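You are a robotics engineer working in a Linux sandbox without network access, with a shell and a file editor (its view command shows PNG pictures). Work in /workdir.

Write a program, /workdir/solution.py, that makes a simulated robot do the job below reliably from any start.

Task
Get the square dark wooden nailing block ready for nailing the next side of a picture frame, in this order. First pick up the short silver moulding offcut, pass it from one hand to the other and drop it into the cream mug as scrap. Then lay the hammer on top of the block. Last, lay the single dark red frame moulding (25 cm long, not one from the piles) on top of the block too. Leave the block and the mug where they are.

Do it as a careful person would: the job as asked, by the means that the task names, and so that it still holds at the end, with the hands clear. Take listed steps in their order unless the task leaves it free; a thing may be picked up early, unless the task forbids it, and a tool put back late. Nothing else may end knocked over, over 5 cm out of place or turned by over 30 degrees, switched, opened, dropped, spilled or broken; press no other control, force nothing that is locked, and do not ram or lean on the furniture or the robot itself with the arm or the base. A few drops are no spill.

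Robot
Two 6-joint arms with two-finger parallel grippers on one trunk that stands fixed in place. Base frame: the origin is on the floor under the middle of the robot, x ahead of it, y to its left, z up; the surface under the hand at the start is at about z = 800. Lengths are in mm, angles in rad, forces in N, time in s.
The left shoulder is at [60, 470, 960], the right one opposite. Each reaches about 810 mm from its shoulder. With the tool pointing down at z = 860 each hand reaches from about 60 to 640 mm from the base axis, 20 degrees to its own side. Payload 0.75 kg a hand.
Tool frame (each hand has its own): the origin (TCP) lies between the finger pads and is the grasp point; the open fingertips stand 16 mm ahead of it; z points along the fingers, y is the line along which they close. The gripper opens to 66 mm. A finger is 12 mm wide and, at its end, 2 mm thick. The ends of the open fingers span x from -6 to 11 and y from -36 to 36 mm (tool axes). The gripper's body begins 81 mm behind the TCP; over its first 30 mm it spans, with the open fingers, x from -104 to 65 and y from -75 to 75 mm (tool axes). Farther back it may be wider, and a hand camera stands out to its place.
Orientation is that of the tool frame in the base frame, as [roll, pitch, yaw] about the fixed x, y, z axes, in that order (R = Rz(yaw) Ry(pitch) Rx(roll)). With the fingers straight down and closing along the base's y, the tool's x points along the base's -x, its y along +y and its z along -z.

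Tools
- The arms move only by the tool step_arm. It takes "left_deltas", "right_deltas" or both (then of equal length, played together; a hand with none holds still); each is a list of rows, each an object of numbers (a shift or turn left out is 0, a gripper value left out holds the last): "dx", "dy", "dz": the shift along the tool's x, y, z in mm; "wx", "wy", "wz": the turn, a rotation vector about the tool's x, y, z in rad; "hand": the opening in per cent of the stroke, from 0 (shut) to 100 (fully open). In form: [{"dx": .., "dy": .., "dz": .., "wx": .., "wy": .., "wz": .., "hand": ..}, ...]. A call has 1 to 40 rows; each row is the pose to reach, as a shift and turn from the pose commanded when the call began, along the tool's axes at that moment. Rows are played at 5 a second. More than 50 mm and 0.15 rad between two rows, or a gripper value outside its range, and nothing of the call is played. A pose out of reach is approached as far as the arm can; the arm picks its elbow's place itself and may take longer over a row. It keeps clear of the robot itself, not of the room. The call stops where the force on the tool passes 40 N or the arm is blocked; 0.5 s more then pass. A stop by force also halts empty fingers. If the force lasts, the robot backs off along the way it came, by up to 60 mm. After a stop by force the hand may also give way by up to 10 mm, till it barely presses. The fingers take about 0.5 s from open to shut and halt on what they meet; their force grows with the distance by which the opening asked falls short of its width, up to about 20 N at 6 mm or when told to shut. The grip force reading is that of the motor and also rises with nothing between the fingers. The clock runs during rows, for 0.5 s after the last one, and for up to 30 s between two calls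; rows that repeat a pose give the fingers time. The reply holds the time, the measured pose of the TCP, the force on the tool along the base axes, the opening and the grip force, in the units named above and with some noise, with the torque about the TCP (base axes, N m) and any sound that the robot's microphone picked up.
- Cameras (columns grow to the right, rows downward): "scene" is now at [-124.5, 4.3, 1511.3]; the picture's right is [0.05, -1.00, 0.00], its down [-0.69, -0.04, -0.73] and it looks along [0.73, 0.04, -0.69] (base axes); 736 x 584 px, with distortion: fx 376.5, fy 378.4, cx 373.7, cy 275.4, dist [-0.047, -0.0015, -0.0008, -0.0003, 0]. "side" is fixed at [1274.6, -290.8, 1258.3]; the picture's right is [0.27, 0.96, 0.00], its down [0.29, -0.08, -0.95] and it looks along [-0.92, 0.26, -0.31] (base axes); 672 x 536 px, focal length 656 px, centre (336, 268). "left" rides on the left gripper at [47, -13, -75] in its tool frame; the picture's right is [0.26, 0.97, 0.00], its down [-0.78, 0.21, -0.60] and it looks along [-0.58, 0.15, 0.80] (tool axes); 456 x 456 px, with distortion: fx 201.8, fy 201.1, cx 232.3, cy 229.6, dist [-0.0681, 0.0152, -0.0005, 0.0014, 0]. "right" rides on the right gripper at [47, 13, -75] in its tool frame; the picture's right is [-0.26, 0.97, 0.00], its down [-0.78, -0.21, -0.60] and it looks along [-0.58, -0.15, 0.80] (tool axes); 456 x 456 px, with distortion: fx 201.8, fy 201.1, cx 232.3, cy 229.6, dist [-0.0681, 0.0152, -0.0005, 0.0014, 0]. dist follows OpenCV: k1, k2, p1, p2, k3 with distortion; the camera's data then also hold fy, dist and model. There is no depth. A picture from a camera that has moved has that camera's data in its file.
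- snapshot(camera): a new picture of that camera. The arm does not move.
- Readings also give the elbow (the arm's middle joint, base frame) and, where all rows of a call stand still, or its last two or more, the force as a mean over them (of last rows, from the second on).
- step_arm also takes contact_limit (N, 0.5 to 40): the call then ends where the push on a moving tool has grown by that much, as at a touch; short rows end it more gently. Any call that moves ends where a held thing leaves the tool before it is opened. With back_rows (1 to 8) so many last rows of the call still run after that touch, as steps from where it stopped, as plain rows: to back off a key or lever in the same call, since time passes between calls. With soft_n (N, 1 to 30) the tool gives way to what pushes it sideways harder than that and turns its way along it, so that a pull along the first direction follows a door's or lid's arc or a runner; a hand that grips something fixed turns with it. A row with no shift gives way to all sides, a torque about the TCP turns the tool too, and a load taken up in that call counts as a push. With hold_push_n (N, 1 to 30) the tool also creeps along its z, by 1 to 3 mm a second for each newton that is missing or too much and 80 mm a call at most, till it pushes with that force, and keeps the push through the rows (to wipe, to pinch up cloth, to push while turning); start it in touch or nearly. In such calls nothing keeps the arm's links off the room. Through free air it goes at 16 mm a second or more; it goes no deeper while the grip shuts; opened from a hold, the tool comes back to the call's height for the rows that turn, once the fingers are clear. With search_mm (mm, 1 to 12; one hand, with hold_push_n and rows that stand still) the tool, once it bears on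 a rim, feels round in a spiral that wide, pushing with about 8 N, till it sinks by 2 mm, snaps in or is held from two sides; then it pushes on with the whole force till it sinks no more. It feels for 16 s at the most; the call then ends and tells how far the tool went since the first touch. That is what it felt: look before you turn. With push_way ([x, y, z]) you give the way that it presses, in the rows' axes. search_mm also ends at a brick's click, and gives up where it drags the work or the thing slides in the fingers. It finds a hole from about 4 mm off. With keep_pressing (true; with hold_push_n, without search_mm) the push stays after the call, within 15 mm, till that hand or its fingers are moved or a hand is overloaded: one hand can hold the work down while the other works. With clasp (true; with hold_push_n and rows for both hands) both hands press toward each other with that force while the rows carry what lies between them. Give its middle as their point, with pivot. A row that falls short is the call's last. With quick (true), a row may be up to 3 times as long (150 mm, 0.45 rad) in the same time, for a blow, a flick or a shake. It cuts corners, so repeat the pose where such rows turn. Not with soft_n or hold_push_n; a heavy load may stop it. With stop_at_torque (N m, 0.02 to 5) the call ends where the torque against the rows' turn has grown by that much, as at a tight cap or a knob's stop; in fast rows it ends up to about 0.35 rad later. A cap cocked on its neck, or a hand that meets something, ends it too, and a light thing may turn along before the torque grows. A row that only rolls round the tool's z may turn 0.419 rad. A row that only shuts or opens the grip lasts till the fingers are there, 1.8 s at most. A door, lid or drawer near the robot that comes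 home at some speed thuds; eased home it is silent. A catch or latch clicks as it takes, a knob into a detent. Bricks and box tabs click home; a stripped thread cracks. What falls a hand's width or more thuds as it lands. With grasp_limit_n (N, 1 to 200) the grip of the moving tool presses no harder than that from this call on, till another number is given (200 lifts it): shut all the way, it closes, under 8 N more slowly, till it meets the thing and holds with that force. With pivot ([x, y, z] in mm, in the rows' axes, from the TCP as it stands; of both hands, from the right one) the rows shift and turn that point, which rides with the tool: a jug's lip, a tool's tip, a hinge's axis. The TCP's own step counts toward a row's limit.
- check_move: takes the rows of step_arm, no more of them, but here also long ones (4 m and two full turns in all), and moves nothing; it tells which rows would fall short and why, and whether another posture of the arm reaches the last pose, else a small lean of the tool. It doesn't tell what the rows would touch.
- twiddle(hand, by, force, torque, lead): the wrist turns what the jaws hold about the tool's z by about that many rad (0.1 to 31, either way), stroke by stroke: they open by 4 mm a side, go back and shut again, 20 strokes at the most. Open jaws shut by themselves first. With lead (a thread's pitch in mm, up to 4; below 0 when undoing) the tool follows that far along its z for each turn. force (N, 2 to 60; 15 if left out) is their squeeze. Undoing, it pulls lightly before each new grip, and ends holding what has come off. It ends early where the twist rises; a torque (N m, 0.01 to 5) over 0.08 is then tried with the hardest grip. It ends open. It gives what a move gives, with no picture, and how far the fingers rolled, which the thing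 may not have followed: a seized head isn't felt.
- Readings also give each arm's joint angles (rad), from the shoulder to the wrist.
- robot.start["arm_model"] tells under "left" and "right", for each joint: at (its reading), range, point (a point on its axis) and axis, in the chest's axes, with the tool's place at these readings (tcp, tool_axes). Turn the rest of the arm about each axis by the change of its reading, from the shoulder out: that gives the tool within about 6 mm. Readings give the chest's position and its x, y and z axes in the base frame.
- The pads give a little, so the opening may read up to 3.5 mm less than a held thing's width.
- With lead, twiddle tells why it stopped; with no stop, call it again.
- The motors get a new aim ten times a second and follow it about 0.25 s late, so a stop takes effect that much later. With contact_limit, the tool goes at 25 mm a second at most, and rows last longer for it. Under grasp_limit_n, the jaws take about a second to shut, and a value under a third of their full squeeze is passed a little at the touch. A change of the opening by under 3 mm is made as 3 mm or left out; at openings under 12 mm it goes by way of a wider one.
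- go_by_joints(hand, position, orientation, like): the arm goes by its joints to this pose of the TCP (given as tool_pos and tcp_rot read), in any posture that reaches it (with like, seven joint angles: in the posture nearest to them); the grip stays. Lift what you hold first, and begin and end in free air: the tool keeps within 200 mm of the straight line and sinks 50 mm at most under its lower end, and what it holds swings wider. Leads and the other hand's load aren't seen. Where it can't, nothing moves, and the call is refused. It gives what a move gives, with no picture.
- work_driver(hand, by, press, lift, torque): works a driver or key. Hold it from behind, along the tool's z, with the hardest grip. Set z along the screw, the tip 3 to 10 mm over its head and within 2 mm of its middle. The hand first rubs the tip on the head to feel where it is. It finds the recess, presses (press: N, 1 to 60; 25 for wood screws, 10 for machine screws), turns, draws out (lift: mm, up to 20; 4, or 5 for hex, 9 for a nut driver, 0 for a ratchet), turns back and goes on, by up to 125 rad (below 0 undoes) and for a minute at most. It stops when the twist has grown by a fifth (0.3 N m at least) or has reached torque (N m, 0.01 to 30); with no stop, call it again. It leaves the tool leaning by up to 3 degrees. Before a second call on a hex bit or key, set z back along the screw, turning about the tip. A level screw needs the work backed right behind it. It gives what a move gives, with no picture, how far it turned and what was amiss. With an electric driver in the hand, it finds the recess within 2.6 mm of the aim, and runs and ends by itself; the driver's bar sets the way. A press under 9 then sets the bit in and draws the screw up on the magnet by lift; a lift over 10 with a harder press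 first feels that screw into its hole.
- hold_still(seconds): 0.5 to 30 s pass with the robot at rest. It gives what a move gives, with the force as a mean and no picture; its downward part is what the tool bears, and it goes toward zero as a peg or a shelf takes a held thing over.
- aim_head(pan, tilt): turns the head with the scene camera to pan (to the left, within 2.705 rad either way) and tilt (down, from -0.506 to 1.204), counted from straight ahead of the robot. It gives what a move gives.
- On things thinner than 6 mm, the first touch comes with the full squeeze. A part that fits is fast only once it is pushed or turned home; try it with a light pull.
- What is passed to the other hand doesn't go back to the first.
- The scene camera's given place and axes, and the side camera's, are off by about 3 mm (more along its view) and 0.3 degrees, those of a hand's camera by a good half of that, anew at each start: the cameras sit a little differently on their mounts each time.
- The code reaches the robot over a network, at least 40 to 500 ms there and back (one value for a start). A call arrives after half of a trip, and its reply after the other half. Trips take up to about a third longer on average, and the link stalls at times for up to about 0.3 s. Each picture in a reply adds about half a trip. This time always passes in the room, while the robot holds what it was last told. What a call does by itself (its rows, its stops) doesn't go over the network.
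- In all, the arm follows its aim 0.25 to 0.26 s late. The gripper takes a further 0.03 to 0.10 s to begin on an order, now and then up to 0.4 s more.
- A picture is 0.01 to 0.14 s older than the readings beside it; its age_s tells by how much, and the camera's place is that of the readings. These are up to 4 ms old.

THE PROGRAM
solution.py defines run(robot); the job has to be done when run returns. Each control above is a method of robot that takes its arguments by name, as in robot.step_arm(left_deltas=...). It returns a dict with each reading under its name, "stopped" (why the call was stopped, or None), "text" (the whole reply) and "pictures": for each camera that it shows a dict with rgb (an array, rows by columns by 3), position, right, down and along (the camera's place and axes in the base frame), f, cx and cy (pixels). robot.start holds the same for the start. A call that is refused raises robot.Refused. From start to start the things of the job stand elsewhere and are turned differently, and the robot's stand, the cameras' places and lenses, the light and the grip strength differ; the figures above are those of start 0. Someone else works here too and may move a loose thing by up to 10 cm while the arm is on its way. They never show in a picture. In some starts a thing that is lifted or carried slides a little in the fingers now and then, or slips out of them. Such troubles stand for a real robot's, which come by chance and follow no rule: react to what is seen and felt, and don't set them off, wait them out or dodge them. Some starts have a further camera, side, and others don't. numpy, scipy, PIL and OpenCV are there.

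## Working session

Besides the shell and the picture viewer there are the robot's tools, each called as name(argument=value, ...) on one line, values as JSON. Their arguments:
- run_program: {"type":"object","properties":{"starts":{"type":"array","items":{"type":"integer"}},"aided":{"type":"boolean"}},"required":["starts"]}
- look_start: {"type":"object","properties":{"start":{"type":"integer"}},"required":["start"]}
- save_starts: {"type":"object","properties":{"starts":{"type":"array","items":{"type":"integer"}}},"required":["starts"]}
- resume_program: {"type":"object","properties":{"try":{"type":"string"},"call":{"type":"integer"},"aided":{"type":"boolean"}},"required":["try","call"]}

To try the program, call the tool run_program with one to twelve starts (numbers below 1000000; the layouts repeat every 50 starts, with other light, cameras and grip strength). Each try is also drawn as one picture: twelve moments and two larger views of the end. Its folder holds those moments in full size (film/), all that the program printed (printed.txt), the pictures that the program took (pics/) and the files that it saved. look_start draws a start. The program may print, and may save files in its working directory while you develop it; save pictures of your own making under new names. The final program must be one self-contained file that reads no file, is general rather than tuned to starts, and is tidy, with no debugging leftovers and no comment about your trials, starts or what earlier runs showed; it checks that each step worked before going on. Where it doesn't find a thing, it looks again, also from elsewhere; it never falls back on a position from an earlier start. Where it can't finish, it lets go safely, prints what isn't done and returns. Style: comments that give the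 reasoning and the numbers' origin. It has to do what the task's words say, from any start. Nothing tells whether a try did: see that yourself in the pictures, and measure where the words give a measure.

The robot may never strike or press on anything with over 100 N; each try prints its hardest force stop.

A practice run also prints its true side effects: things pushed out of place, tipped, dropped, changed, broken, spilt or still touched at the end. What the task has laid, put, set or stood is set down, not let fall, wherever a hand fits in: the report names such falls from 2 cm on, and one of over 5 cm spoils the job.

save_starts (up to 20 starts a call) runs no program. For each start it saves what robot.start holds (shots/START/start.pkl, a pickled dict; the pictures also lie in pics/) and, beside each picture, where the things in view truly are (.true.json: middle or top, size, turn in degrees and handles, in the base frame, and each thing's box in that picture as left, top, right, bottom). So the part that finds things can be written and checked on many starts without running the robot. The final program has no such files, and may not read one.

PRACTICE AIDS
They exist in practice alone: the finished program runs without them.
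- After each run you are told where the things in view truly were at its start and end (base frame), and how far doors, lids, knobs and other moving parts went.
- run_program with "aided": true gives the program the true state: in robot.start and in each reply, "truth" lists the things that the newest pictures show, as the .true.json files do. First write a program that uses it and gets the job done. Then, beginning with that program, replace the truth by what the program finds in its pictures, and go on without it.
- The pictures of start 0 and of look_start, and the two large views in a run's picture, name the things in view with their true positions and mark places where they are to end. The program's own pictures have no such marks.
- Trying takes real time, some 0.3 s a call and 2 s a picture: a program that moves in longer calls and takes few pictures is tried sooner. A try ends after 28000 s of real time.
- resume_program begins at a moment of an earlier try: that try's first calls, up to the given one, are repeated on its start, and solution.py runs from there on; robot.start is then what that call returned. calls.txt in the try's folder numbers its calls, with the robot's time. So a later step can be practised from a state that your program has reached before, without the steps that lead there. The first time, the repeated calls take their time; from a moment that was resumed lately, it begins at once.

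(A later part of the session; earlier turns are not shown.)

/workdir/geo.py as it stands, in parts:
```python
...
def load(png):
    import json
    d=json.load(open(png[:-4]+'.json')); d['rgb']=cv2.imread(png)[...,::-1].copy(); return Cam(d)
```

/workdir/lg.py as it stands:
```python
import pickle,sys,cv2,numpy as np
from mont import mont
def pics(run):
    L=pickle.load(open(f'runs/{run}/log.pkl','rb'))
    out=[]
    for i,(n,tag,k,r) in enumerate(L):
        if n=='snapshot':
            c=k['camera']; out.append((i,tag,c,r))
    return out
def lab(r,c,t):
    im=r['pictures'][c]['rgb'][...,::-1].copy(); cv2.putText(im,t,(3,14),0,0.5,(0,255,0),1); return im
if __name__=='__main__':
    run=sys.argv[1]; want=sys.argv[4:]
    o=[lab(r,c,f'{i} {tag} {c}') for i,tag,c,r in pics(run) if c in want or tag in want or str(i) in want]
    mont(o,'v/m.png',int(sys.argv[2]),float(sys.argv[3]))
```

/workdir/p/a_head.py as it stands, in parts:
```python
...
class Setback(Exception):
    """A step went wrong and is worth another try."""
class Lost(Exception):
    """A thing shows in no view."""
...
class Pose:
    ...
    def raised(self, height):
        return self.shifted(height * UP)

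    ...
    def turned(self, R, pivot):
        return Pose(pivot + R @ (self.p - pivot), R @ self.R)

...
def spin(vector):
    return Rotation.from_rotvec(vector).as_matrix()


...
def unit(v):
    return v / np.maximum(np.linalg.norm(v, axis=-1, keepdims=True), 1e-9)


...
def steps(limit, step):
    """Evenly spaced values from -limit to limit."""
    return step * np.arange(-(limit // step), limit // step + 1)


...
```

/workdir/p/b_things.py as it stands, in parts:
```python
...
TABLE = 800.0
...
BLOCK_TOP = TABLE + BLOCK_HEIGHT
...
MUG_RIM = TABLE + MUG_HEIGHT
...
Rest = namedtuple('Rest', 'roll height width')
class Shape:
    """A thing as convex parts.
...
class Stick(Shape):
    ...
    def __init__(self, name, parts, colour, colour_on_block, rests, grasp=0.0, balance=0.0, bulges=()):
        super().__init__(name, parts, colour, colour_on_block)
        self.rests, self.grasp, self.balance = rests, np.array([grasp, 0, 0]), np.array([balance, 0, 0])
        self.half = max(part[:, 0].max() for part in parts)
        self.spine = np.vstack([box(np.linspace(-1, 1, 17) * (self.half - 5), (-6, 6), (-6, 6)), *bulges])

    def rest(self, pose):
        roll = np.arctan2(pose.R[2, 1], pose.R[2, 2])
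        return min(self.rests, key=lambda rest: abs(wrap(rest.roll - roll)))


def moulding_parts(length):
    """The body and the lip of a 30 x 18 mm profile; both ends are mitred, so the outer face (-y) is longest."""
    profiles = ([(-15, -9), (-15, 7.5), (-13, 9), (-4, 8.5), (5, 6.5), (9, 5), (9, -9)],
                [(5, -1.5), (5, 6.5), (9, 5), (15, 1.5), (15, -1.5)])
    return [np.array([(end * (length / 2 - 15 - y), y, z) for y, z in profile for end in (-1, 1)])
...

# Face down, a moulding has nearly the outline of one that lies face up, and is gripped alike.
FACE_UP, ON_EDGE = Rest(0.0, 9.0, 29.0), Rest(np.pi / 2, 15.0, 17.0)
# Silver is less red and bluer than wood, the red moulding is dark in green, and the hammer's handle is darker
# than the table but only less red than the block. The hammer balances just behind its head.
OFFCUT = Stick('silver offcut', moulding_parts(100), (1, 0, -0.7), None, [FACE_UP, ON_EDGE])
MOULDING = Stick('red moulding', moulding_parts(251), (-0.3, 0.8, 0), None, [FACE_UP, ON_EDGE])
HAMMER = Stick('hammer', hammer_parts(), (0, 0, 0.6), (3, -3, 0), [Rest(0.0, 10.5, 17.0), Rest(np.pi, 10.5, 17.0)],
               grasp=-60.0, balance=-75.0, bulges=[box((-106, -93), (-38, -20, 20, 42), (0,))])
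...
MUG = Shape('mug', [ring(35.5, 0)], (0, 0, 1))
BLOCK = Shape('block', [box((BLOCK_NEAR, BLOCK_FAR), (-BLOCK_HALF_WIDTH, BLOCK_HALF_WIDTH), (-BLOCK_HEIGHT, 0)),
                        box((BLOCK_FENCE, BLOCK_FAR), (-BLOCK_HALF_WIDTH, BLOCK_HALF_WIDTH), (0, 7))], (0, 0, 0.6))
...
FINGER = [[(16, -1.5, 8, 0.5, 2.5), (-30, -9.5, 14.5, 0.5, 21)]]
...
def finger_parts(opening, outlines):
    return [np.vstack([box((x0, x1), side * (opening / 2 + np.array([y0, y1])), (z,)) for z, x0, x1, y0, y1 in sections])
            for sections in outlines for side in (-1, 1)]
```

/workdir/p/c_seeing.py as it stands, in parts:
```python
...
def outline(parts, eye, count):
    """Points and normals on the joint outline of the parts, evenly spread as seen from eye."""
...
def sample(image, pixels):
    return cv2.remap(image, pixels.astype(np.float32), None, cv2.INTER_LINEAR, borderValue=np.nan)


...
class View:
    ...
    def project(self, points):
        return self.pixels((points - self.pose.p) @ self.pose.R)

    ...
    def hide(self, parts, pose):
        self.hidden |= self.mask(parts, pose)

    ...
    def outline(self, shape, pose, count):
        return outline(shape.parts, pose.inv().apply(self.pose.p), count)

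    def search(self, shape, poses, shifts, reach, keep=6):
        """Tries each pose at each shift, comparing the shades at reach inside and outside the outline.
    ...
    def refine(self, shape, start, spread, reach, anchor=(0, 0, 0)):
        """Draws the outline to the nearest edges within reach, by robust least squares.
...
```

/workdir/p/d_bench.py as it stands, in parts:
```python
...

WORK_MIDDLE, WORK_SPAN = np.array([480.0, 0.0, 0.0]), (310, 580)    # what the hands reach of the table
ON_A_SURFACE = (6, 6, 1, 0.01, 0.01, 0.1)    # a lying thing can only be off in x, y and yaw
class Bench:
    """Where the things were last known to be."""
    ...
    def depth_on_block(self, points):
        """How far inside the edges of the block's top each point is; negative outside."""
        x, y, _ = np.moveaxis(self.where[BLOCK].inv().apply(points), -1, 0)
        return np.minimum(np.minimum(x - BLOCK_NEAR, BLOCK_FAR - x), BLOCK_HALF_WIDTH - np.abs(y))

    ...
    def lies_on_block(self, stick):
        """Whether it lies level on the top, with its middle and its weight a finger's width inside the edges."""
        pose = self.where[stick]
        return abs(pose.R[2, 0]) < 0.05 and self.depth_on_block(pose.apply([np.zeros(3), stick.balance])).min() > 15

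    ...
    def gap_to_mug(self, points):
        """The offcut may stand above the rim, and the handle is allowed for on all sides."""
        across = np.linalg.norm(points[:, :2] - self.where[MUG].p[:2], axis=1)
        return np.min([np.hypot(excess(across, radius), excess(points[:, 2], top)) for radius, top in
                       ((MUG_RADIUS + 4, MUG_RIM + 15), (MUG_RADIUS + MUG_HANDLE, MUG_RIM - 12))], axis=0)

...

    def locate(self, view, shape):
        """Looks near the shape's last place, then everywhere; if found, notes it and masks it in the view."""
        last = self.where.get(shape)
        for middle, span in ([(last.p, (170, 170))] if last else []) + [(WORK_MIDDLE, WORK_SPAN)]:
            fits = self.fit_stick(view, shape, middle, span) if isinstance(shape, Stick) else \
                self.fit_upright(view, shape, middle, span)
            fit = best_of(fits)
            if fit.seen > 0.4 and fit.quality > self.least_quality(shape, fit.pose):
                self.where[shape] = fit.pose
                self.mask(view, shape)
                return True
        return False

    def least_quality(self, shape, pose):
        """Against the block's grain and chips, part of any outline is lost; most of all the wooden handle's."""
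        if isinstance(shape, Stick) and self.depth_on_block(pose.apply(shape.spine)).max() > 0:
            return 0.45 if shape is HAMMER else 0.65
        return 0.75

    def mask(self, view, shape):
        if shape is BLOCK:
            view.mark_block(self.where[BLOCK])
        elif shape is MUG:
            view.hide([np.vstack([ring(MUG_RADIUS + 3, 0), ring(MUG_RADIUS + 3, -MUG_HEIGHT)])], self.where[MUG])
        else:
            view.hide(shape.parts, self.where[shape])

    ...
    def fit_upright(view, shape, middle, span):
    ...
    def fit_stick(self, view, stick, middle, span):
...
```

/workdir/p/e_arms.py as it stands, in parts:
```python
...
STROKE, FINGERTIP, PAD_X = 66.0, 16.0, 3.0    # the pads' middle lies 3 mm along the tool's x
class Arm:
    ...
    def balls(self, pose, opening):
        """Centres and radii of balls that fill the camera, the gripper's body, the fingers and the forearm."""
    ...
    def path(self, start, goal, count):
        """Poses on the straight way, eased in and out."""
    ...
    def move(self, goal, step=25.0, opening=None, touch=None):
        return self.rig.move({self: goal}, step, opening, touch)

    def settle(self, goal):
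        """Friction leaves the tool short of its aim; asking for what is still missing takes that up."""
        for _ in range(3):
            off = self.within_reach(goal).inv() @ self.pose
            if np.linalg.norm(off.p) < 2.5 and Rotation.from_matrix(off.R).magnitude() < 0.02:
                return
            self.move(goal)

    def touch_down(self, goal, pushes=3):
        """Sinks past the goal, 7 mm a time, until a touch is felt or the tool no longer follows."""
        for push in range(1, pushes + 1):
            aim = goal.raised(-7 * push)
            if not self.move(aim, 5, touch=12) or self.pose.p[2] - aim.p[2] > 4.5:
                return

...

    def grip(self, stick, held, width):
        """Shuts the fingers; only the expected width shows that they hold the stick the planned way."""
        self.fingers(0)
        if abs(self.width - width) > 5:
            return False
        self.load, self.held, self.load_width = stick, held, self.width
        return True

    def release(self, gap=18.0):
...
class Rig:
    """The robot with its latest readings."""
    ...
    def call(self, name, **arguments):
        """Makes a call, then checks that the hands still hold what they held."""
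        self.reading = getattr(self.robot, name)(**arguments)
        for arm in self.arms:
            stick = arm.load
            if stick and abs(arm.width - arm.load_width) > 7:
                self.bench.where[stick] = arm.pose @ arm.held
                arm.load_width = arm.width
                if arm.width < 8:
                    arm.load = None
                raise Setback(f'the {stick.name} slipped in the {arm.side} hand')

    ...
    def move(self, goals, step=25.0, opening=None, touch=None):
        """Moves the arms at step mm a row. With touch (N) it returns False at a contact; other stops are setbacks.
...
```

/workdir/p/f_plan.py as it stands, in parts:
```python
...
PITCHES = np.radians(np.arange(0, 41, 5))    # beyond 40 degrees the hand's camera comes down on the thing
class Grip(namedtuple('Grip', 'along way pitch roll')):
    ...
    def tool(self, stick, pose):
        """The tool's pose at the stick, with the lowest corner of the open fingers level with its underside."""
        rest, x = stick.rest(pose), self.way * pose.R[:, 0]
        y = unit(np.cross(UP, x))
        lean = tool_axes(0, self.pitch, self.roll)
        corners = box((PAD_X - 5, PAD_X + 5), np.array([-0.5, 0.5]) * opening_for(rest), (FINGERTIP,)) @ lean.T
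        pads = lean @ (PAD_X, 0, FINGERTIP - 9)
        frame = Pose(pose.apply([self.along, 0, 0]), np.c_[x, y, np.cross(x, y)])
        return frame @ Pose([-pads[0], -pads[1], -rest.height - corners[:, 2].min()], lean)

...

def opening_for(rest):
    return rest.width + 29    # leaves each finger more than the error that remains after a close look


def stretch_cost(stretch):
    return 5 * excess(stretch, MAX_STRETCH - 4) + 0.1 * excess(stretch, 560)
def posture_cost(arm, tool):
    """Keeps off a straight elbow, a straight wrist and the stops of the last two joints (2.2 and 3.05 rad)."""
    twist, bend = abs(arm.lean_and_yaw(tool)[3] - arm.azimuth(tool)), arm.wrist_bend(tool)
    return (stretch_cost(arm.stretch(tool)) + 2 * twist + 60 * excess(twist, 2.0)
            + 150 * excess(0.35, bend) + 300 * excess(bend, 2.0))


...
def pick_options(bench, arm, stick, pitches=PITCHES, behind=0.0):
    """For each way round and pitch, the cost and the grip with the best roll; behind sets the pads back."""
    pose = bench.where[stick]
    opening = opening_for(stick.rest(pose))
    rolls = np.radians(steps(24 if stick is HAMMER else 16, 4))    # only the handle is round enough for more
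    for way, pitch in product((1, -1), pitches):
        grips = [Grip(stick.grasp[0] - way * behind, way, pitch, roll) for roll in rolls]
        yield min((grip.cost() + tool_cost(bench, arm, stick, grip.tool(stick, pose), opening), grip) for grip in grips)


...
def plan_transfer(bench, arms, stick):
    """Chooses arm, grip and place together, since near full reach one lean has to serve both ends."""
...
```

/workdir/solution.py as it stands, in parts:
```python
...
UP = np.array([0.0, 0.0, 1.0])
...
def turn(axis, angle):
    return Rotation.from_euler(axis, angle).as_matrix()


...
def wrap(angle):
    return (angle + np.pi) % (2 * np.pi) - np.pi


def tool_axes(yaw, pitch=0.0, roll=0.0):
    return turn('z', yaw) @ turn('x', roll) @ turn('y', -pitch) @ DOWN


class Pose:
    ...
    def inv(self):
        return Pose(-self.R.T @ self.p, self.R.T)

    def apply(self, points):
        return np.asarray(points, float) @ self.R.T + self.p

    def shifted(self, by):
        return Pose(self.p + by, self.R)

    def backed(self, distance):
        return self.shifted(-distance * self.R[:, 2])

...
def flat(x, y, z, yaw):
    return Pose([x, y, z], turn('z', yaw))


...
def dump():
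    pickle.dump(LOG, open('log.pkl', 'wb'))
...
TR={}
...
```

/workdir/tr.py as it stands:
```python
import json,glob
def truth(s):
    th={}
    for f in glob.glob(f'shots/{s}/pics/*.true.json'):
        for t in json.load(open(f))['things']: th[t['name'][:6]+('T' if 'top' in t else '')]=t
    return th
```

```bash
cd /workdir && python - <<'E'
import re
def sub(f,a,b,n=1):
    s=open(f).read(); assert s.count(a)>=1,(f,a); open(f,'w').write(s.replace(a,b))
sub('p/b_things.py',"""        self.half = max(""","""        self.opening = rests[0].width + 29    # leaves each finger more than the error after a close look
        self.half = max(""")
sub('p/b_things.py',"""abs(wrap(rest.roll - roll)))
""","""abs(wrap(rest.roll - roll)))

    def rolled(self, pose, rest):
        \"\"\"The same place and heading, but lying another way.\"\"\"
        now = self.rest(pose)
        return Pose(pose.p + (rest.height - now.height) * UP, pose.R @ turn('x', rest.roll - now.roll))
""")
sub('p/b_things.py',"""# Face down, a moulding has nearly the outline of one that lies face up, and is gripped alike.
FACE_UP, ON_EDGE = Rest(0.0, 9.0, 29.0), Rest(np.pi / 2, 15.0, 17.0)
""","""FACE_UP, ON_EDGE, FACE_DOWN = Rest(0.0, 9.0, 29.0), Rest(np.pi / 2, 15.0, 17.0), Rest(np.pi, 9.0, 29.0)
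""")
sub('p/b_things.py',"[FACE_UP, ON_EDGE]","[FACE_UP, ON_EDGE, FACE_DOWN]")
sub('p/f_plan.py',"""def opening_for(rest):
    return rest.width + 29    # leaves each finger more than the error that remains after a close look


""","")
sub('p/f_plan.py',"opening_for(rest)","stick.opening")
sub('p/f_plan.py',"""    opening = opening_for(stick.rest(pose))
""","")
sub('p/f_plan.py',"grip.tool(stick, pose), opening)","grip.tool(stick, pose), stick.opening)")
sub('p/d_bench.py',"""    def locate(self, view, shape):
        \"\"\"Looks near the shape's last place, then everywhere; if found, notes it and masks it in the view.\"\"\"
        last = self.where.get(shape)
        for middle, span in ([(last.p, (170, 170))] if last else []) + [(WORK_MIDDLE, WORK_SPAN)]:
            fits = self.fit_stick(view, shape, middle, span) if isinstance(shape, Stick) else \\
                self.fit_upright(view, shape, middle, span)
            fit = best_of(fits)
            if fit.seen > 0.4 and fit.quality > self.least_quality(shape, fit.pose):
                self.where[shape] = fit.pose
                self.mask(view, shape)
                return True
        return False
""","""    def locate(self, view, shape, region=WORK_AREA):
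        \"\"\"Looks near the shape's last place, then in the whole region, and notes where it is found.\"\"\"
        nearby = [(self.where[shape].p, (150, 150))] if shape in self.where else []
        for middle, span in nearby + [region]:
            fit = best_of((self.fit_stick if isinstance(shape, Stick) else self.fit_upright)(view, shape, middle, span))
            if fit.seen > 0.4 and fit.quality > self.least_quality(shape, fit.pose):
                self.where[shape] = fit.pose
                return True
        return False
""")
sub('p/d_bench.py',"WORK_MIDDLE, WORK_SPAN = np.array([480.0, 0.0, 0.0]), (310, 580)    # what the hands reach of the table","WORK_AREA = ((480, 0), (310, 580))    # the middle and half size of what the hands reach of the table")
sub('p/e_arms.py',"""    def grip(self, stick, held, width):
        \"\"\"Shuts the fingers; only the expected width shows that they hold the stick the planned way.\"\"\"
        self.fingers(0)
        if abs(self.width - width) > 5:
            return False
        self.load, self.held, self.load_width = stick, held, self.width
        return True
""","""    def take_load(self, stick, held):
        self.load, self.held, self.load_width = stick, held, self.width
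""")
sub('p/e_arms.py',"""        self.reading = getattr(self.robot, name)(**arguments)
""","""        try:
            self.reading = getattr(self.robot, name)(**arguments)
        except self.robot.Refused as refusal:
            raise Setback(f'refused: {refusal}')
""")
E
cat > p/g_job.py <<'E'

# --------------------------------------------------------------------------------------------------- job

TRIES = 6
CARRY = 45.0    # above the block's top: clears the hammer on it, and what slips has not far to fall
# The giving fingers close behind the offcut's middle, yet on its 40 mm long lip; the taking fingers come over
# the other end and keep their tips some 15 mm clear of them.
GIVER_BEHIND, TAKER_AHEAD = 13.0, 26.0


class Job:
    def __init__(self, robot):
        self.bench = Bench()
        self.rig = Rig(robot, self.bench)
        self.found = None    # what the last survey found; None once the hands have been at work since
        self.empty_mug = self.mug_now = None
        self.passed = False
        self.delivered = set()    # what a hand has let go of, on purpose, where it belongs

    # ---- looking

    def survey(self):
        """Finds everything in the scene picture, with the hands out of the way."""
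        self.withdraw()
        self.rig.call('aim_head', pan=0.0, tilt=0.8)
        view, found = self.rig.view('scene'), set()
        for shape in (BLOCK, MUG):
            if not self.bench.locate(view, shape):
                self.look_around(shape)
            self.bench.mask(view, shape)
        mouth = box(steps(30, 2), steps(30, 2), (0,))
        mouth = self.bench.where[MUG].apply(mouth[np.linalg.norm(mouth, axis=1) < 30])
        self.mug_now = sample(view.log, view.project(mouth)[None])[0]
        if not self.passed:
            self.empty_mug = self.mug_now
        if self.offcut_in_mug():
            self.bench.where.pop(OFFCUT, None)
        for stick in (MOULDING, HAMMER, OFFCUT):
            if not (stick is OFFCUT and self.offcut_in_mug()) and self.bench.locate(view, stick):
                self.bench.mask(view, stick)
                found.add(stick)
        self.found = found

    def offcut_in_mug(self):
        """The offcut and its shadow change most of what shows of the mug's inside; grain changes next to none."""
        return np.mean(np.abs(self.mug_now - self.empty_mug).max(axis=1) > 0.12) > 0.25

    def other_views(self):
        """Views from elsewhere, each with the region to search: the head turned, then each hand from above."""
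        self.rig.move({arm: arm.park.shifted((-100, 60 * arm.outward, 30)) for arm in self.rig.arms})
        for pan in (0.3, -0.3):
            self.rig.call('aim_head', pan=pan, tilt=0.9)
            yield self.rig.view('scene'), WORK_AREA
        for arm, x in product(self.rig.arms, (300, 420, 540)):
            self.rig.move({other: other.park for other in self.rig.arms} |
                          {arm: Pose([x, 250 * arm.outward, 1020], tool_axes(0))})
            yield self.rig.view(arm.side), (arm.pose.p + (40, 0, 0), (160, 280))

    def look_around(self, shape):
        for view, region in self.other_views():
            if shape is not BLOCK:
                self.bench.mask(view, BLOCK)
            if self.bench.locate(view, shape, region):
                return self.withdraw()
        raise Lost(f'the {shape.name} is nowhere to be seen')

    def look_at_stick(self, arm, stick, pose):
        """The stick's pose as the hand's camera has it, that is, with the error of this hand's readings."""
        view, pivot = self.rig.view(arm.side), pose.apply(stick.grasp)
        view.on_block[:] = self.bench.depth_on_block(pivot) > 0
        fits = []
        for rest in stick.rests:
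            poses = [stick.rolled(pose, rest).turned(turn('z', yaw), pivot) for yaw in steps(0.3, 0.07)]
            for found in view.search(stick, poses, box(steps(45, 5), steps(45, 5), (0,)), 4, keep=3):
                fit = view.refine(stick, found, (8, 8, 4, 0.05, 0.05, 0.1), 7, stick.grasp)
                fits.append(fit._replace(score=fit.score + 0.04 * (rest is stick.rest(pose))))
        fit = best_of(fits)
        if fit.seen < 0.25 or fit.quality < self.bench.least_quality(stick, pose) - 0.15:
            raise Setback(f'the {stick.name} is not where it was seen')
        # Height and slope are better known from what it rests on than from one picture.
        shift = (fit.pose.apply(stick.grasp) - pivot) * (1, 1, 0)
        return stick.rolled(pose, stick.rest(fit.pose)).turned(turn('z', fit.pose.yaw - pose.yaw), pivot).shifted(shift)

    def look_at_offer(self, giver, taker, pose, anchor, span):
        """The offered offcut's pose as the taking hand sees it, or None.

        End-on the offcut is small, so it is first found together with the fingers that hold it, then alone, as it
        may have slid in them. Only the place is taken over: the turns are too weakly seen.
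        """
        view, axes = self.rig.view(taker.side), taker.pose.R
        fingers = [giver.held.inv().apply(part) for part in finger_parts(giver.width, FINGER)]
        with_fingers = Shape('offer', OFFCUT.parts + fingers, OFFCUT.colour)
        fit = Fit(pose, 0, 0, 0)
        for shape, shifts, reach in ((with_fingers, box(steps(span, 4), steps(span, 4), steps(30, 10)), 3.0),
                                     (OFFCUT, box(steps(9, 1.5), steps(6, 1.5), steps(20, 4)), 1.5)):
            poses = [fit.pose.turned(spin(axes @ tilt), fit.pose.apply(anchor)) for tilt in box(*[steps(0.11, 0.11)] * 3)]
            fit = best_of(view.refine(shape, found, (15, 15, 15, 0.15, 0.15, 0.15), 1.33 * reach, anchor)
                          for found in view.search(shape, poses, shifts @ axes.T, reach))
        return pose.shifted(fit.pose.apply(anchor) - pose.apply(anchor)) if fit.quality > 0.5 else None

    def look_at_mug(self, arm):
        """The mug's place as the hand's camera has it."""
        view, mug = self.rig.view(arm.side), self.bench.where[MUG]
        view.hide([box((-56, 56), (-19, 19), (-13, 13))], arm.pose @ arm.held)
        fit = best_of(view.refine(MUG, found, (8, 8, 4, 0.04, 0.04, 0.01), 5)
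                      for found in view.search(MUG, [mug], box(steps(130, 2.5), steps(130, 2.5), (0,)), 2, keep=3))
        if fit.seen < 0.4 or fit.quality < 0.75:
            return False
        self.bench.where[MUG] = flat([*fit.pose.p[:2], MUG_RIM], 0)
        return True

    # ---- handling

    def withdraw(self):
        """Sets down what a hand still holds, then takes both hands up and aside."""
        for arm in self.rig.arms:
            if arm.load:
                arm.load = None
                arm.move(arm.pose.raised(TABLE - arm.pose.p[2]), 5, touch=12)
            if arm.width < 35:
                arm.release()
        low = [arm for arm in self.rig.arms if arm.pose.p[2] < MUG_RIM + 60]
        if low:    # together, as they may be close to each other
            rise = MUG_RIM + 70 - min(arm.pose.p[2] for arm in low)
            self.rig.move({arm: arm.pose.raised(rise) for arm in low}, 14)
        self.rig.move({arm: arm.park for arm in self.rig.arms}, opening=STROKE)

    def pick(self, arm, stick, grip):
        """Comes down on the stick, looking at each stage, since it may be moved meanwhile; then grips it."""
        surveyed = pose = self.bench.where[stick]
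        # Lower than 25 mm the fingers hide the hammer's head.
        for height in (140, 65, 25) if stick is HAMMER else (140, 65, 25, 8):
            above = grip.tool(stick, pose).raised(height)
            arm.move(above, 25 if height > 100 else 12, opening=stick.opening)
            if height < 50:
                arm.settle(above)
            last, pose = pose, self.look_at_stick(arm, stick, pose)
            along, across, _ = last.inv().apply(pose.apply(stick.grasp)) - stick.grasp
            if height < 100 and (abs(along) > 30 or np.linalg.norm(np.cross(pose.apply(stick.grasp) - last.p, last.R[:, 0])) > 15):
                raise Setback(f'the {stick.name} has been moved')
        if stick is MOULDING:    # the hand sees only its far end, and no better than the scene camera
            pose = pose.shifted(0.5 * pose.inv().apply(surveyed.p)[0] * pose.R[:, 0])
        tool = grip.tool(stick, pose)
        arm.settle(tool.raised(8))
        arm.touch_down(tool, pushes=3 if pose.R[2, 0] ** 2 + np.sin(2 * np.arctan2(*pose.R[2, 1:])) ** 2 < 0.01 else 1)
        self.bench.carried.add(stick)
        arm.fingers(0)
        rest = min([stick.rest(pose)] + stick.rests, key=lambda rest: abs(rest.width - arm.width))
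        if abs(rest.width - arm.width) > 5:
            raise Setback(f'the fingers did not close on the {stick.name} as planned')
        # Closing centres the stick between the pads; only along its length does the hand's true place count.
        slide = (arm.pose.p - tool.p) @ pose.R[:, 0] * pose.R[:, 0]
        arm.take_load(stick, tool.shifted(slide).inv() @ stick.rolled(pose, rest))
        lowest = pose.apply(stick.spine)[:, 2].min() - 4
        lifted = arm.pose.raised(BLOCK_TOP + CARRY - lowest)
        arm.move(lifted, 10)
        arm.settle(lifted)

    def hand_over(self, giver, taker):
        """Offers the offcut over the free table before the block, its free end sloping up toward the taker."""
        for sideways in (40, 0, 80):    # another try gets another background
            offer = Pose(self.bench.where[BLOCK].p + (-215, sideways * giver.outward, 65),
                         tool_axes(-giver.outward * np.pi / 2, np.radians(50)))
            giver.move(offer)
            giver.settle(offer)
            held = self.take_over(giver, taker)
            if held:
                giver.release(20)
                taker.take_load(OFFCUT, held)
                giver.move(giver.pose.backed(70), 12)
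                return
            taker.release(30)
            taker.move(taker.pose.backed(110), 12)
        giver.move(Pose(offer.p, tool_axes(offer.yaw + np.pi)))
        raise Setback('the hands did not meet')

    def take_over(self, giver, taker):
        """Brings the taker end-on over the offcut and shuts it; gives the offcut's pose in it, or None."""
        pose = giver.pose @ giver.held
        free_end = -np.sign(giver.held.R[0, 0])
        on_edge = giver.load_width < 23
        # The taker closes crosswise to the giver. On a mitred end, its pads keep toward the long outer face.
        width = FACE_UP.width if on_edge else ON_EDGE.width
        anchor = np.array([free_end * TAKER_AHEAD, 0 if on_edge else -4, 0])
        z = -free_end * pose.R[:, 0]
        y = unit(np.cross(z, (-1, 0, 0)))    # its camera is toward the robot, where it has room and sees the table
        axes = np.c_[np.cross(y, z), y, z]

        def tool():
            return Pose(pose.apply(anchor) - PAD_X * axes[:, 0], axes)

        taker.move(tool().backed(140), opening=width + 35)
        for distance, span in ((75, 36), (45, 24), (15, 12)):
            taker.move(tool().backed(distance), 12)
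            taker.settle(tool().backed(distance))
            seen = self.look_at_offer(giver, taker, pose, anchor, span)
            if seen is None and distance == 45:
                return None
            pose = seen or pose
            taker.settle(tool().backed(distance))
        taker.move(tool(), 8)
        taker.settle(tool())
        taker.fingers(0)
        return tool().inv() @ pose if abs(taker.width - width) < 5 else None

    def drop_into_mug(self, arm):
        """Hangs the offcut straight down, dips it most of the way into the mug and lets go."""
        lead = arm.held.R[:, 0] * np.sign(arm.held.R[2, 0])
        end = arm.held.p + OFFCUT.half * lead

        def over_mug(yaw, height):
            axes = tool_axes(yaw, np.arctan2(lead[0], lead[2]))
            return Pose(self.bench.where[MUG].p + height * UP - axes @ end, axes)

        yaw = min(steps(np.pi, 0.1), key=lambda yaw: posture_cost(arm, over_mug(yaw, 30)))
        upright = Pose(arm.pose.p, over_mug(yaw, 0).R)
        arm.move(upright.raised(MUG_RIM + 35 - upright.apply(end)[2]), 14)
        for attempt in range(4):
            arm.move(over_mug(yaw, 25 + 20 * attempt))    # from higher up, the camera sees more
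            before = self.bench.where[MUG]
            if not self.look_at_mug(arm):
                continue
            arm.move(over_mug(yaw, 25), 14)
            arm.settle(over_mug(yaw, 25))
            if np.linalg.norm(self.bench.where[MUG].p - before.p) > 10 and self.look_at_mug(arm):
                arm.settle(over_mug(yaw, 25))
            arm.move(over_mug(yaw, -65), 10, touch=15)
            if arm.pose.apply(end)[2] < MUG_RIM - 25:    # otherwise it has met the rim
                arm.release(16)
                arm.move(arm.pose.raised(90), 12)
                return
            arm.move(arm.pose.raised(45), 12)
        raise Setback('the offcut did not go into the mug')

    def scrap_offcut(self):
        mug = self.bench.where[MUG]
        taker, giver = sorted(self.rig.arms, key=lambda arm: np.linalg.norm(arm.shoulder - mug.p))
        if self.passed:    # it does not go back to the first hand; held at a slant, it can be hung into the mug
            self.pick(taker, OFFCUT, min(pick_options(self.bench, taker, OFFCUT, PITCHES[-1:], GIVER_BEHIND))[1])
        else:
            self.pick(giver, OFFCUT, min(pick_options(self.bench, giver, OFFCUT, PITCHES, GIVER_BEHIND))[1])
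            self.hand_over(giver, taker)
            self.passed = True
            giver.move(giver.park, opening=STROKE)
        self.drop_into_mug(taker)

    def carry(self, arm, goal):
        """Takes the load straight to goal, or over the top if the hand or the load would come near the mug."""
        def gap(tool):
            centres, radii = arm.balls(tool, arm.width)
            spine = (tool @ arm.held).apply(arm.load.spine)
            return min((self.bench.gap_to_mug(centres) - radii).min(), self.bench.gap_to_mug(spine).min() - 9)

        if min(map(gap, arm.path(arm.pose, goal, 20))) < min(20, gap(arm.pose) - 2, gap(goal) - 2):
            detour = MUG_RIM + 35 - BLOCK_TOP - CARRY
            arm.move(arm.pose.raised(detour), 12)
            arm.move(goal.raised(detour), 18)
        arm.move(goal, 18)

    def lay_on_block(self, stick):
        _, arm, grip, release, place = plan_transfer(self.bench, self.rig.arms, stick)
        self.pick(arm, stick, grip)
        self.carry(arm, release.tool(stick, place).raised(CARRY))
        # The block is loose too. Partly hidden, it is less exactly found, so only a clear shift counts.
        block, view = self.bench.where[BLOCK], self.rig.view('scene')
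        view.hide(stick.parts, arm.pose @ arm.held)
        if self.bench.locate(view, BLOCK, (block.p, (50, 50))) and np.linalg.norm(self.bench.where[BLOCK].p - block.p) > 20:
            place = self.bench.where[BLOCK] @ block.inv() @ place
            self.carry(arm, release.tool(stick, place).raised(CARRY))
        tool = release.tool(stick, place)
        arm.settle(tool.raised(CARRY))
        arm.move(tool.raised(12), 8)
        arm.settle(tool.raised(12))
        arm.touch_down(tool)
        arm.release()
        self.bench.where[stick] = place
        arm.move(arm.pose.raised(70), 12)

    # ---- the steps, each until it holds

    def is_done(self, stick):
        if self.found is None:
            self.survey()
        if stick is OFFCUT and self.offcut_in_mug():
            return True
        if stick not in self.found:
            self.look_around(stick)
            self.found.add(stick)
        # What has only fallen onto the block is taken up again and set down.
        return stick is not OFFCUT and stick in self.delivered and self.bench.lies_on_block(stick)

    def see_through(self, stick):
        """Returns whether the stick is where it belongs."""
        for tries_left in range(TRIES, -1, -1):
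            try:
                if self.is_done(stick):
                    return True
                if tries_left:
                    self.found = None
                    self.delivered.discard(stick)
                    self.scrap_offcut() if stick is OFFCUT else self.lay_on_block(stick)
                    self.delivered.add(stick)
            except Setback as setback:
                print(f'Setback: {setback}.')
            except Lost as lost:
                print(f'{lost}.'.capitalize())
                if stick in self.delivered:
                    print(f'The {stick.name} was let go of in its place, but no picture confirms that it is there.')
                return stick in self.delivered
        return False


def run(robot):
    job = Job(robot)
    # The hammer comes up once more, as laying the moulding must not have pushed it off.
    todo = [(OFFCUT, 'the offcut from hand to hand and into the mug'), (HAMMER, 'the hammer onto the block'),
            (MOULDING, 'the moulding onto the block'), (HAMMER, 'the last check of the hammer')]
    while todo and job.see_through(todo[0][0]):
        todo.pop(0)
    for _ in range(2):
        try:
            job.withdraw()
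            break
        except Setback as setback:
            print(f'The hands are not clear: {setback}.')
    print('Not done: ' + '; '.join(what for _, what in todo) + '.' if todo else 'Done.')
E
cat > p/z_dev.py <<'E'

# ---------------------------------------------------------------- dev only
import pickle, time, sys, builtins
LOG = []; TR = {}
KEY = {'silver offcut': 'silver', 'red moulding': 'twenty', 'hammer': 'hammer', 'mug': 'mug', 'block': 'nailinT'}
def print(*a):
    t = ' '.join(map(str, a)); LOG.append(('print', '', {}, t))
    if not t.startswith('.') or VERBOSE: builtins.print('[%d]' % SPY.n, t[:230])
VERBOSE = False
class Spy:
    def __init__(s, robot):
        s._r = robot; s.start = robot.start; s.Refused = robot.Refused; s.n = 0; s.last = robot.start
        LOG.append(('start', '', {}, robot.start))
    def __getattr__(s, name):
        f = getattr(s._r, name)
        def g(**k):
            r = f(**k); s.n += 1
            fr = sys._getframe(1); st = []
            while fr and len(st) < 8: st.append(fr.f_code.co_name); fr = fr.f_back
            tag = next((n for n in st if n not in ('view', 'call', 'move', 'settle', 'fingers', 'release', 'g', 'w', 'touch_down')), '')
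            LOG.append((name, tag, k, r))
            if name == 'snapshot':
                r['reading'] = s.last
                for t in r.get('truth', []): TR[t['name'][:6] + ('T' if 'top' in t else '')] = t
            else: s.last = r
            if r['stopped'] and 'as much as was asked' not in r['text'] or 'out of reach' in r['text'] or 'thud' in r['text']:
                print('!!', tag, [l[:110] for l in r['text'].split('\n') if not l.startswith(('left_', 'right_', 'chest', 'head', 't:', 'left joints', 'right joints'))])
            return r
        return g
def truepose(shape):
    t = TR.get(KEY[shape.name])
    if t is None: return None
    if shape is BLOCK: return flat(t['top'], np.radians(t['yaw'] + 90))
    p = flat(t['centre'], np.radians(t['yaw']))
    return flat([*p.apply([-19, 0, 0])[:2], MUG_RIM], 0) if shape is MUG else Pose(p.apply([0, -3 * (shape is HAMMER), 0]), p.R)
def err(shape, pose):
    t = truepose(shape)
    if t is None or pose is None: return str(pose)
    a = getattr(shape, 'grasp', np.zeros(3))
    d = t.inv().apply(pose.apply(a)) - a
    return '%s(%.0f %.0f %.0f y%.0f r%.0f|t%s)' % (shape.name[:3], *d, np.degrees(wrap(pose.yaw - t.yaw)), np.degrees(np.arctan2(pose.R[2, 1], pose.R[2, 2])), TR[KEY[shape.name]].get('tilt'))
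LASTFIT = []
_best = best_of
def best_of(fits):
    f = _best(fits); LASTFIT.append('q%.2f/s%.1f' % (f.quality, f.seen)); return f
def hook(cls, name, after):
    f = getattr(cls, name)
    def w(*a, **k):
        del LASTFIT[:]
        try: r = f(*a, **k)
        except Setback: print('.' + name, 'setback', LASTFIT[-2:]); raise
        after(r, *a, **k); return r
    setattr(cls, name, w)
def inhand(tag, job, arm):
    if TR and arm.load:
        job.rig.view(arm.side); print('.' + tag, err(arm.load, arm.pose @ arm.held), 'w', arm.width)
hook(Job, 'survey', lambda r, j: print('.survey', *[err(s, j.bench.where[s]) for s in (BLOCK, MUG, *j.found)], *LASTFIT, 'mug', j.offcut_in_mug()))
hook(Job, 'look_at_stick', lambda r, j, arm, s, p: print('.look', err(s, r), *LASTFIT))
hook(Job, 'look_at_offer', lambda r, j, g, t, p, a, sp: print('.offer', r and np.round(t.pose.R.T @ (r.p - p.p)), *LASTFIT))
hook(Job, 'look_at_mug', lambda r, j, arm: print('.mug', r, err(MUG, j.bench.where[MUG]), err(OFFCUT, arm.pose @ arm.held), *LASTFIT))
hook(Job, 'pick', lambda r, j, arm, s, g: inhand('lifted %s w%d p%.0f r%.0f' % (arm.side, g.way, *np.degrees(g[2:])), j, arm))
hook(Job, 'carry', lambda r, j, arm, g: inhand('carried', j, arm))
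hook(Job, 'hand_over', lambda r, j, g, t: inhand('passed', j, t))
_run = run
def run(robot):
    global SPY
    SPY = Spy(robot); t0 = time.process_time()
    try: _run(SPY)
    finally:
        print('t', SPY.last['t'], 'cpu %.0f' % (time.process_time() - t0)); pickle.dump(LOG, open('log.pkl', 'wb'))
E
cat > build.py <<'E'
import sys,glob
parts=sorted(glob.glob('p/[a-g]_*.py'))+['p/%s.py'%a for a in sys.argv[1:]]
open('solution.py','w').write(''.join(open(f).read() for f in parts))
compile(open('solution.py').read(),'solution.py','exec')
E
cat > nlib.py <<'E'
import glob,pickle,time,sys
for f in sorted(glob.glob('p/[a-g]_*.py')): exec(compile(open(f).read(),f,'exec'))
from mont import mont
from lg import pics
def runs(pat):
    for d in sorted(glob.glob('runs/'+pat)):
        yield d[5:],pics(d[5:])
def T(r): return {t['name'][:6]+('T' if 'top' in t else ''):t for t in r.get('truth',[])}
KEY={OFFCUT:'silver',MOULDING:'twenty',HAMMER:'hammer',MUG:'mug',BLOCK:'nailinT'}
def truepose(shape,TR):
    t=TR.get(KEY[shape])
    if t is None: return None
    if shape is BLOCK: return flat(t['top'], np.radians(t['yaw'] + 90))
    p = flat(t['centre'], np.radians(t['yaw']))
    return flat([*p.apply([-19, 0, 0])[:2], MUG_RIM], 0) if shape is MUG else Pose(p.apply([0, -3 * (shape is HAMMER), 0]), p.R)
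def gam(im): return np.ascontiguousarray((255*(im[...,::-1]/255.)**0.7).astype(np.uint8))
def draw(im,v,shape,pose,col=(0,255,0),k=1):
    pts,_=v.outline(shape,pose,160)
    for p in v.project(pose.apply(pts)): cv2.circle(im,tuple(int(x) for x in ((p+.5)*k).round()),0 if k<2 else 1,col,-1)
class FakeRobot:
    class Refused(Exception): pass
    def __init__(s,start): s.start=start
    def snapshot(s,camera): return s.pic
def fakejob(r=None):
    rb=FakeRobot(pickle.load(open('shots/0/start.pkl','rb'))); j=Job(rb)
    if r: rb.pic=r; j.rig.reading=r['reading']
    return j
E
python --version; python build.py z_dev && cat > u1.py <<'E'
from nlib import *
from tr import truth
for s in range(40):
    j=fakejob(); t=truth(s); b=j.bench
    for sh in KEY: b.where[sh]=truepose(sh,t)
    t0=time.process_time(); c,g=min(pick_options(b,j.rig.arms[0],OFFCUT,PITCHES,13)); line='%2d off %3.0f w%2d p%2.0f r%3.0f'%(s,c,g.way,*np.degrees(g[2:]))
    del b.where[OFFCUT]
    for st in (HAMMER,MOULDING):
        p=plan_transfer(b,j.rig.arms,st); q=b.where[BLOCK].inv()@p.place; arm=p.arm
        arm.held=p.grip.tool(st,b.where[st]).inv()@b.where[st]; arm.load=st
        def gap(tool):
            centres, radii = arm.balls(tool, 20); spine = (tool @ arm.held).apply(st.spine)
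            return min((b.gap_to_mug(centres) - radii).min(), b.gap_to_mug(spine).min() - 9)
        G=[gap(x) for x in arm.path(p.grip.tool(st,b.where[st]).raised(75),p.release.tool(st,p.place).raised(45),20)]
        line+=' | %s %3.0f w%2d p%2.0f r%3.0f/%3.0f at %3.0f %3.0f %4.0f gap %3.0f %3.0f'%(arm.side[0],p.cost,p.grip.way,*np.degrees([p.grip.pitch,p.grip.roll,p.release.roll]),*q.p[:2],np.degrees(q.yaw),G[0],min(G))
        b.where[st]=p.place
    print(line,'%.1fs'%(time.process_time()-t0),flush=True)
E
python u1.py
```

```text
Python 3.13.15
 0 off   1 w-1 p 0 r  0 | r  30 w 1 p35 r  0/  0 at   5 -30   15 gap 127 127 | l  16 w 1 p 0 r  0/  0 at -35  45    5 gap 451 328 1.5s
 1 off   1 w 1 p 0 r  0 | r  28 w 1 p20 r  0/  0 at   5 -25   15 gap 146 144 | l  23 w-1 p 0 r  0/  0 at -35  45 -175 gap 462 277 1.1s
 2 off   2 w 1 p 0 r  0 | r  25 w 1 p25 r  0/  0 at   5 -25   15 gap 110 110 | l  21 w 1 p 0 r  0/  0 at -35  45    5 gap 529 353 1.6s
 3 off   0 w-1 p 0 r  0 | r  59 w 1 p 0 r 20/ 20 at   5 -45    5 gap  95  79 | l  18 w 1 p 5 r  0/  0 at -35  45  -10 gap 291 184 1.5s
 4 off   1 w-1 p 0 r  0 | r  22 w-1 p35 r  0/  0 at -20 -45 -175 gap  30  -9 | l  22 w 1 p20 r  0/  0 at -30  45   15 gap 377 161 1.2s
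 5 off   0 w-1 p 0 r  0 | r  27 w 1 p30 r  0/  0 at   5 -30   15 gap  82  73 | l  24 w-1 p15 r  0/  0 at -35  45 -175 gap 406 250 1.2s
 6 off   3 w 1 p 0 r  0 | r  43 w-1 p40 r  0/  0 at -55 -65 -160 gap  75  21 | l  23 w-1 p20 r  0/  0 at -30  45 -165 gap 536 304 1.2s
 7 off   2 w-1 p 0 r  0 | r  48 w-1 p40 r  0/  0 at -70 -65 -160 gap  84  14 | l  18 w-1 p 0 r  0/  0 at -30  45 -165 gap 417 249 1.3s
 8 off   2 w 1 p 0 r  0 | r  29 w 1 p35 r  0/  0 at  30 -25   15 gap 140 140 | l  21 w 1 p 0 r  0/  0 at -35  45    5 gap 393 246 1.2s
 9 off   0 w 1 p 0 r  0 | r  28 w 1 p30 r  0/  0 at  10 -25   15 gap 149 127 | l  21 w 1 p 0 r  0/  0 at -35  45    5 gap 391 211 1.5s
10 off   1 w-1 p 0 r  0 | r  21 w-1 p35 r  0/  0 at -20 -45 -175 gap  92  42 | l  24 w-1 p20 r  0/  0 at -30  45 -165 gap 462 283 1.1s
11 off   2 w 1 p 0 r  0 | r  22 w 1 p 5 r  0/  0 at   5 -45    5 gap 137 137 | l  21 w-1 p15 r  0/  0 at -35  45  170 gap 592 328 1.5s
12 off   3 w 1 p 0 r  0 | r  43 w-1 p40 r  0/  0 at -55 -65 -160 gap 115  43 | l  23 w 1 p20 r  0/  0 at -30  45   15 gap 459 259 1.4s
13 off   1 w-1 p 0 r  0 | r  21 w 1 p15 r  0/  0 at   5 -25   15 gap 109 109 | l  27 w-1 p15 r  0/  0 at -35  45 -175 gap 511 278 1.1s
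14 off   2 w-1 p 0 r  0 | r  27 w-1 p40 r  0/  0 at -20 -55 -165 gap  66  22 | l  18 w-1 p 0 r  0/  0 at -30  45 -165 gap 356 203 1.1s
15 off   1 w-1 p 0 r  0 | r 108 w-1 p40 r-20/  0 at -70 -65 -160 gap 120 120 | l  17 w 1 p 0 r  0/  0 at -30  45   15 gap 519 373 1.3s
16 off   3 w 1 p 0 r  0 | r  29 w-1 p40 r  0/  0 at -20 -55 -165 gap  27  10 | l  16 w-1 p 0 r  0/  0 at -30  45 -165 gap 409 148 1.5s
17 off   3 w-1 p 0 r  0 | l  30 w-1 p40 r -8/ -8 at -20 -25  165 gap 143 143 | l  23 w 1 p 0 r  0/  0 at -35  50   -5 gap 564 359 1.2s
18 off   3 w-1 p 0 r  0 | r  43 w-1 p40 r  0/  0 at -55 -65 -160 gap  88   6 | l  23 w-1 p20 r  0/  0 at -30  45 -165 gap 460 254 1.4s
19 off   1 w 1 p 0 r  0 | r  26 w 1 p25 r  0/  0 at  45 -30   10 gap  97  75 | l  22 w-1 p15 r  0/  0 at -35  45  175 gap 326 196 1.4s
20 off   2 w-1 p 0 r  0 | r  20 w-1 p35 r  0/  0 at -20 -45 -175 gap  48  41 | l  22 w 1 p20 r  0/  0 at -30  45   15 gap 436 256 1.3s
21 off   2 w 1 p 0 r  0 | r  28 w 1 p25 r  0/  0 at   5 -25   15 gap  56  43 | l  22 w 1 p 0 r  0/  0 at -35  45    5 gap 273 201 1.4s
22 off   2 w 1 p 0 r  0 | r  28 w 1 p25 r  0/  0 at   5 -25   15 gap 103  89 | l  23 w 1 p 5 r -4/ -4 at -35  45    5 gap 291 202 1.3s
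23 off   3 w-1 p 0 r  0 | r  43 w-1 p40 r  0/  0 at -55 -65 -160 gap  34  16 | l  23 w-1 p20 r  0/  0 at -30  45 -165 gap 496 299 1.6s
24 off   2 w-1 p 0 r  0 | r  29 w 1 p40 r  0/  0 at   5 -25   15 gap 153 153 | l  26 w 1 p15 r  0/  0 at -35  45    5 gap 455 321 1.2s
25 off   0 w 1 p 0 r  0 | r  27 w 1 p25 r  0/  0 at   5 -25   15 gap  65  59 | l  21 w 1 p 0 r  0/  0 at -35  45    5 gap 375 195 1.5s
26 off   1 w 1 p 0 r  0 | r  25 w 1 p25 r  0/  0 at  45 -25   15 gap 154 137 | l  25 w 1 p20 r  0/  0 at -35  45   -0 gap 400 198 1.3s
27 off   0 w 1 p 0 r  0 | r  31 w 1 p20 r -4/ -2 at   5 -30   15 gap  24  24 | l  19 w 1 p 0 r  0/  0 at -35  45    5 gap 503 254 1.5s
28 off   2 w 1 p 0 r  0 | r  35 w 1 p35 r  0/  0 at   5 -30   15 gap 105  34 | l  16 w-1 p 0 r  0/  0 at -35  45 -175 gap 250 148 1.3s
29 off   0 w-1 p 0 r  0 | r  30 w-1 p40 r  0/  0 at -20 -55 -165 gap 164  77 | l  19 w 1 p 0 r  0/  0 at -30  45   15 gap 410 205 1.3s
30 off   1 w-1 p 0 r  0 | r  29 w-1 p40 r  0/  0 at -20 -55 -165 gap 129  98 | l  33 w 1 p25 r  0/  0 at -30  45   15 gap 287 284 1.3s
31 off   1 w-1 p 0 r  0 | r  25 w 1 p25 r  0/  0 at   5 -25   15 gap  76  62 | l  22 w 1 p 5 r  0/  0 at -35  45    5 gap 367 169 1.3s
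32 off   1 w-1 p 0 r  0 | r  49 w-1 p40 r  0/  0 at -70 -65 -160 gap 133   5 | l  15 w 1 p 0 r  0/  0 at -30  45   15 gap 307 192 1.4s
33 off   2 w-1 p 0 r  0 | r  20 w-1 p35 r  0/  0 at -20 -45 -175 gap  75  75 | l  21 w 1 p20 r  0/  0 at -30  45   15 gap 492 258 1.6s
34 off   2 w-1 p 0 r  0 | r  34 w-1 p40 r  0/  0 at -20 -55 -165 gap  24  24 | l  19 w-1 p 0 r  0/  0 at -30  45 -165 gap 419 254 1.1s
35 off   0 w 1 p 0 r  0 | r  29 w-1 p40 r  0/  0 at -20 -55 -165 gap 153 153 | l  18 w 1 p 0 r  0/  0 at -30  45   15 gap 540 389 1.3s
36 off   2 w-1 p 0 r  0 | r  29 w 1 p35 r  0/  0 at   5 -25   15 gap  50  29 | l  25 w-1 p15 r  0/  0 at -35  45 -175 gap 382 168 1.4s
37 off   2 w-1 p 0 r  0 | r  73 w 1 p35 r -4/  0 at   5 -30   15 gap  34   4 | l  16 w-1 p 0 r  0/  0 at -35  45 -175 gap 365 200 1.5s
38 off   3 w 1 p 0 r  0 | r  25 w 1 p25 r  0/  0 at   5 -25   15 gap  83  83 | l  31 w-1 p30 r  0/  0 at -35  45 -175 gap 499 312 1.1s
39 off   3 w 1 p 0 r  0 | r  23 w 1 p 5 r  0/  0 at   5 -45    5 gap  56  39 | l  21 w 1 p15 r  0/  0 at -35  45  -10 gap 355 176 1.3s
```

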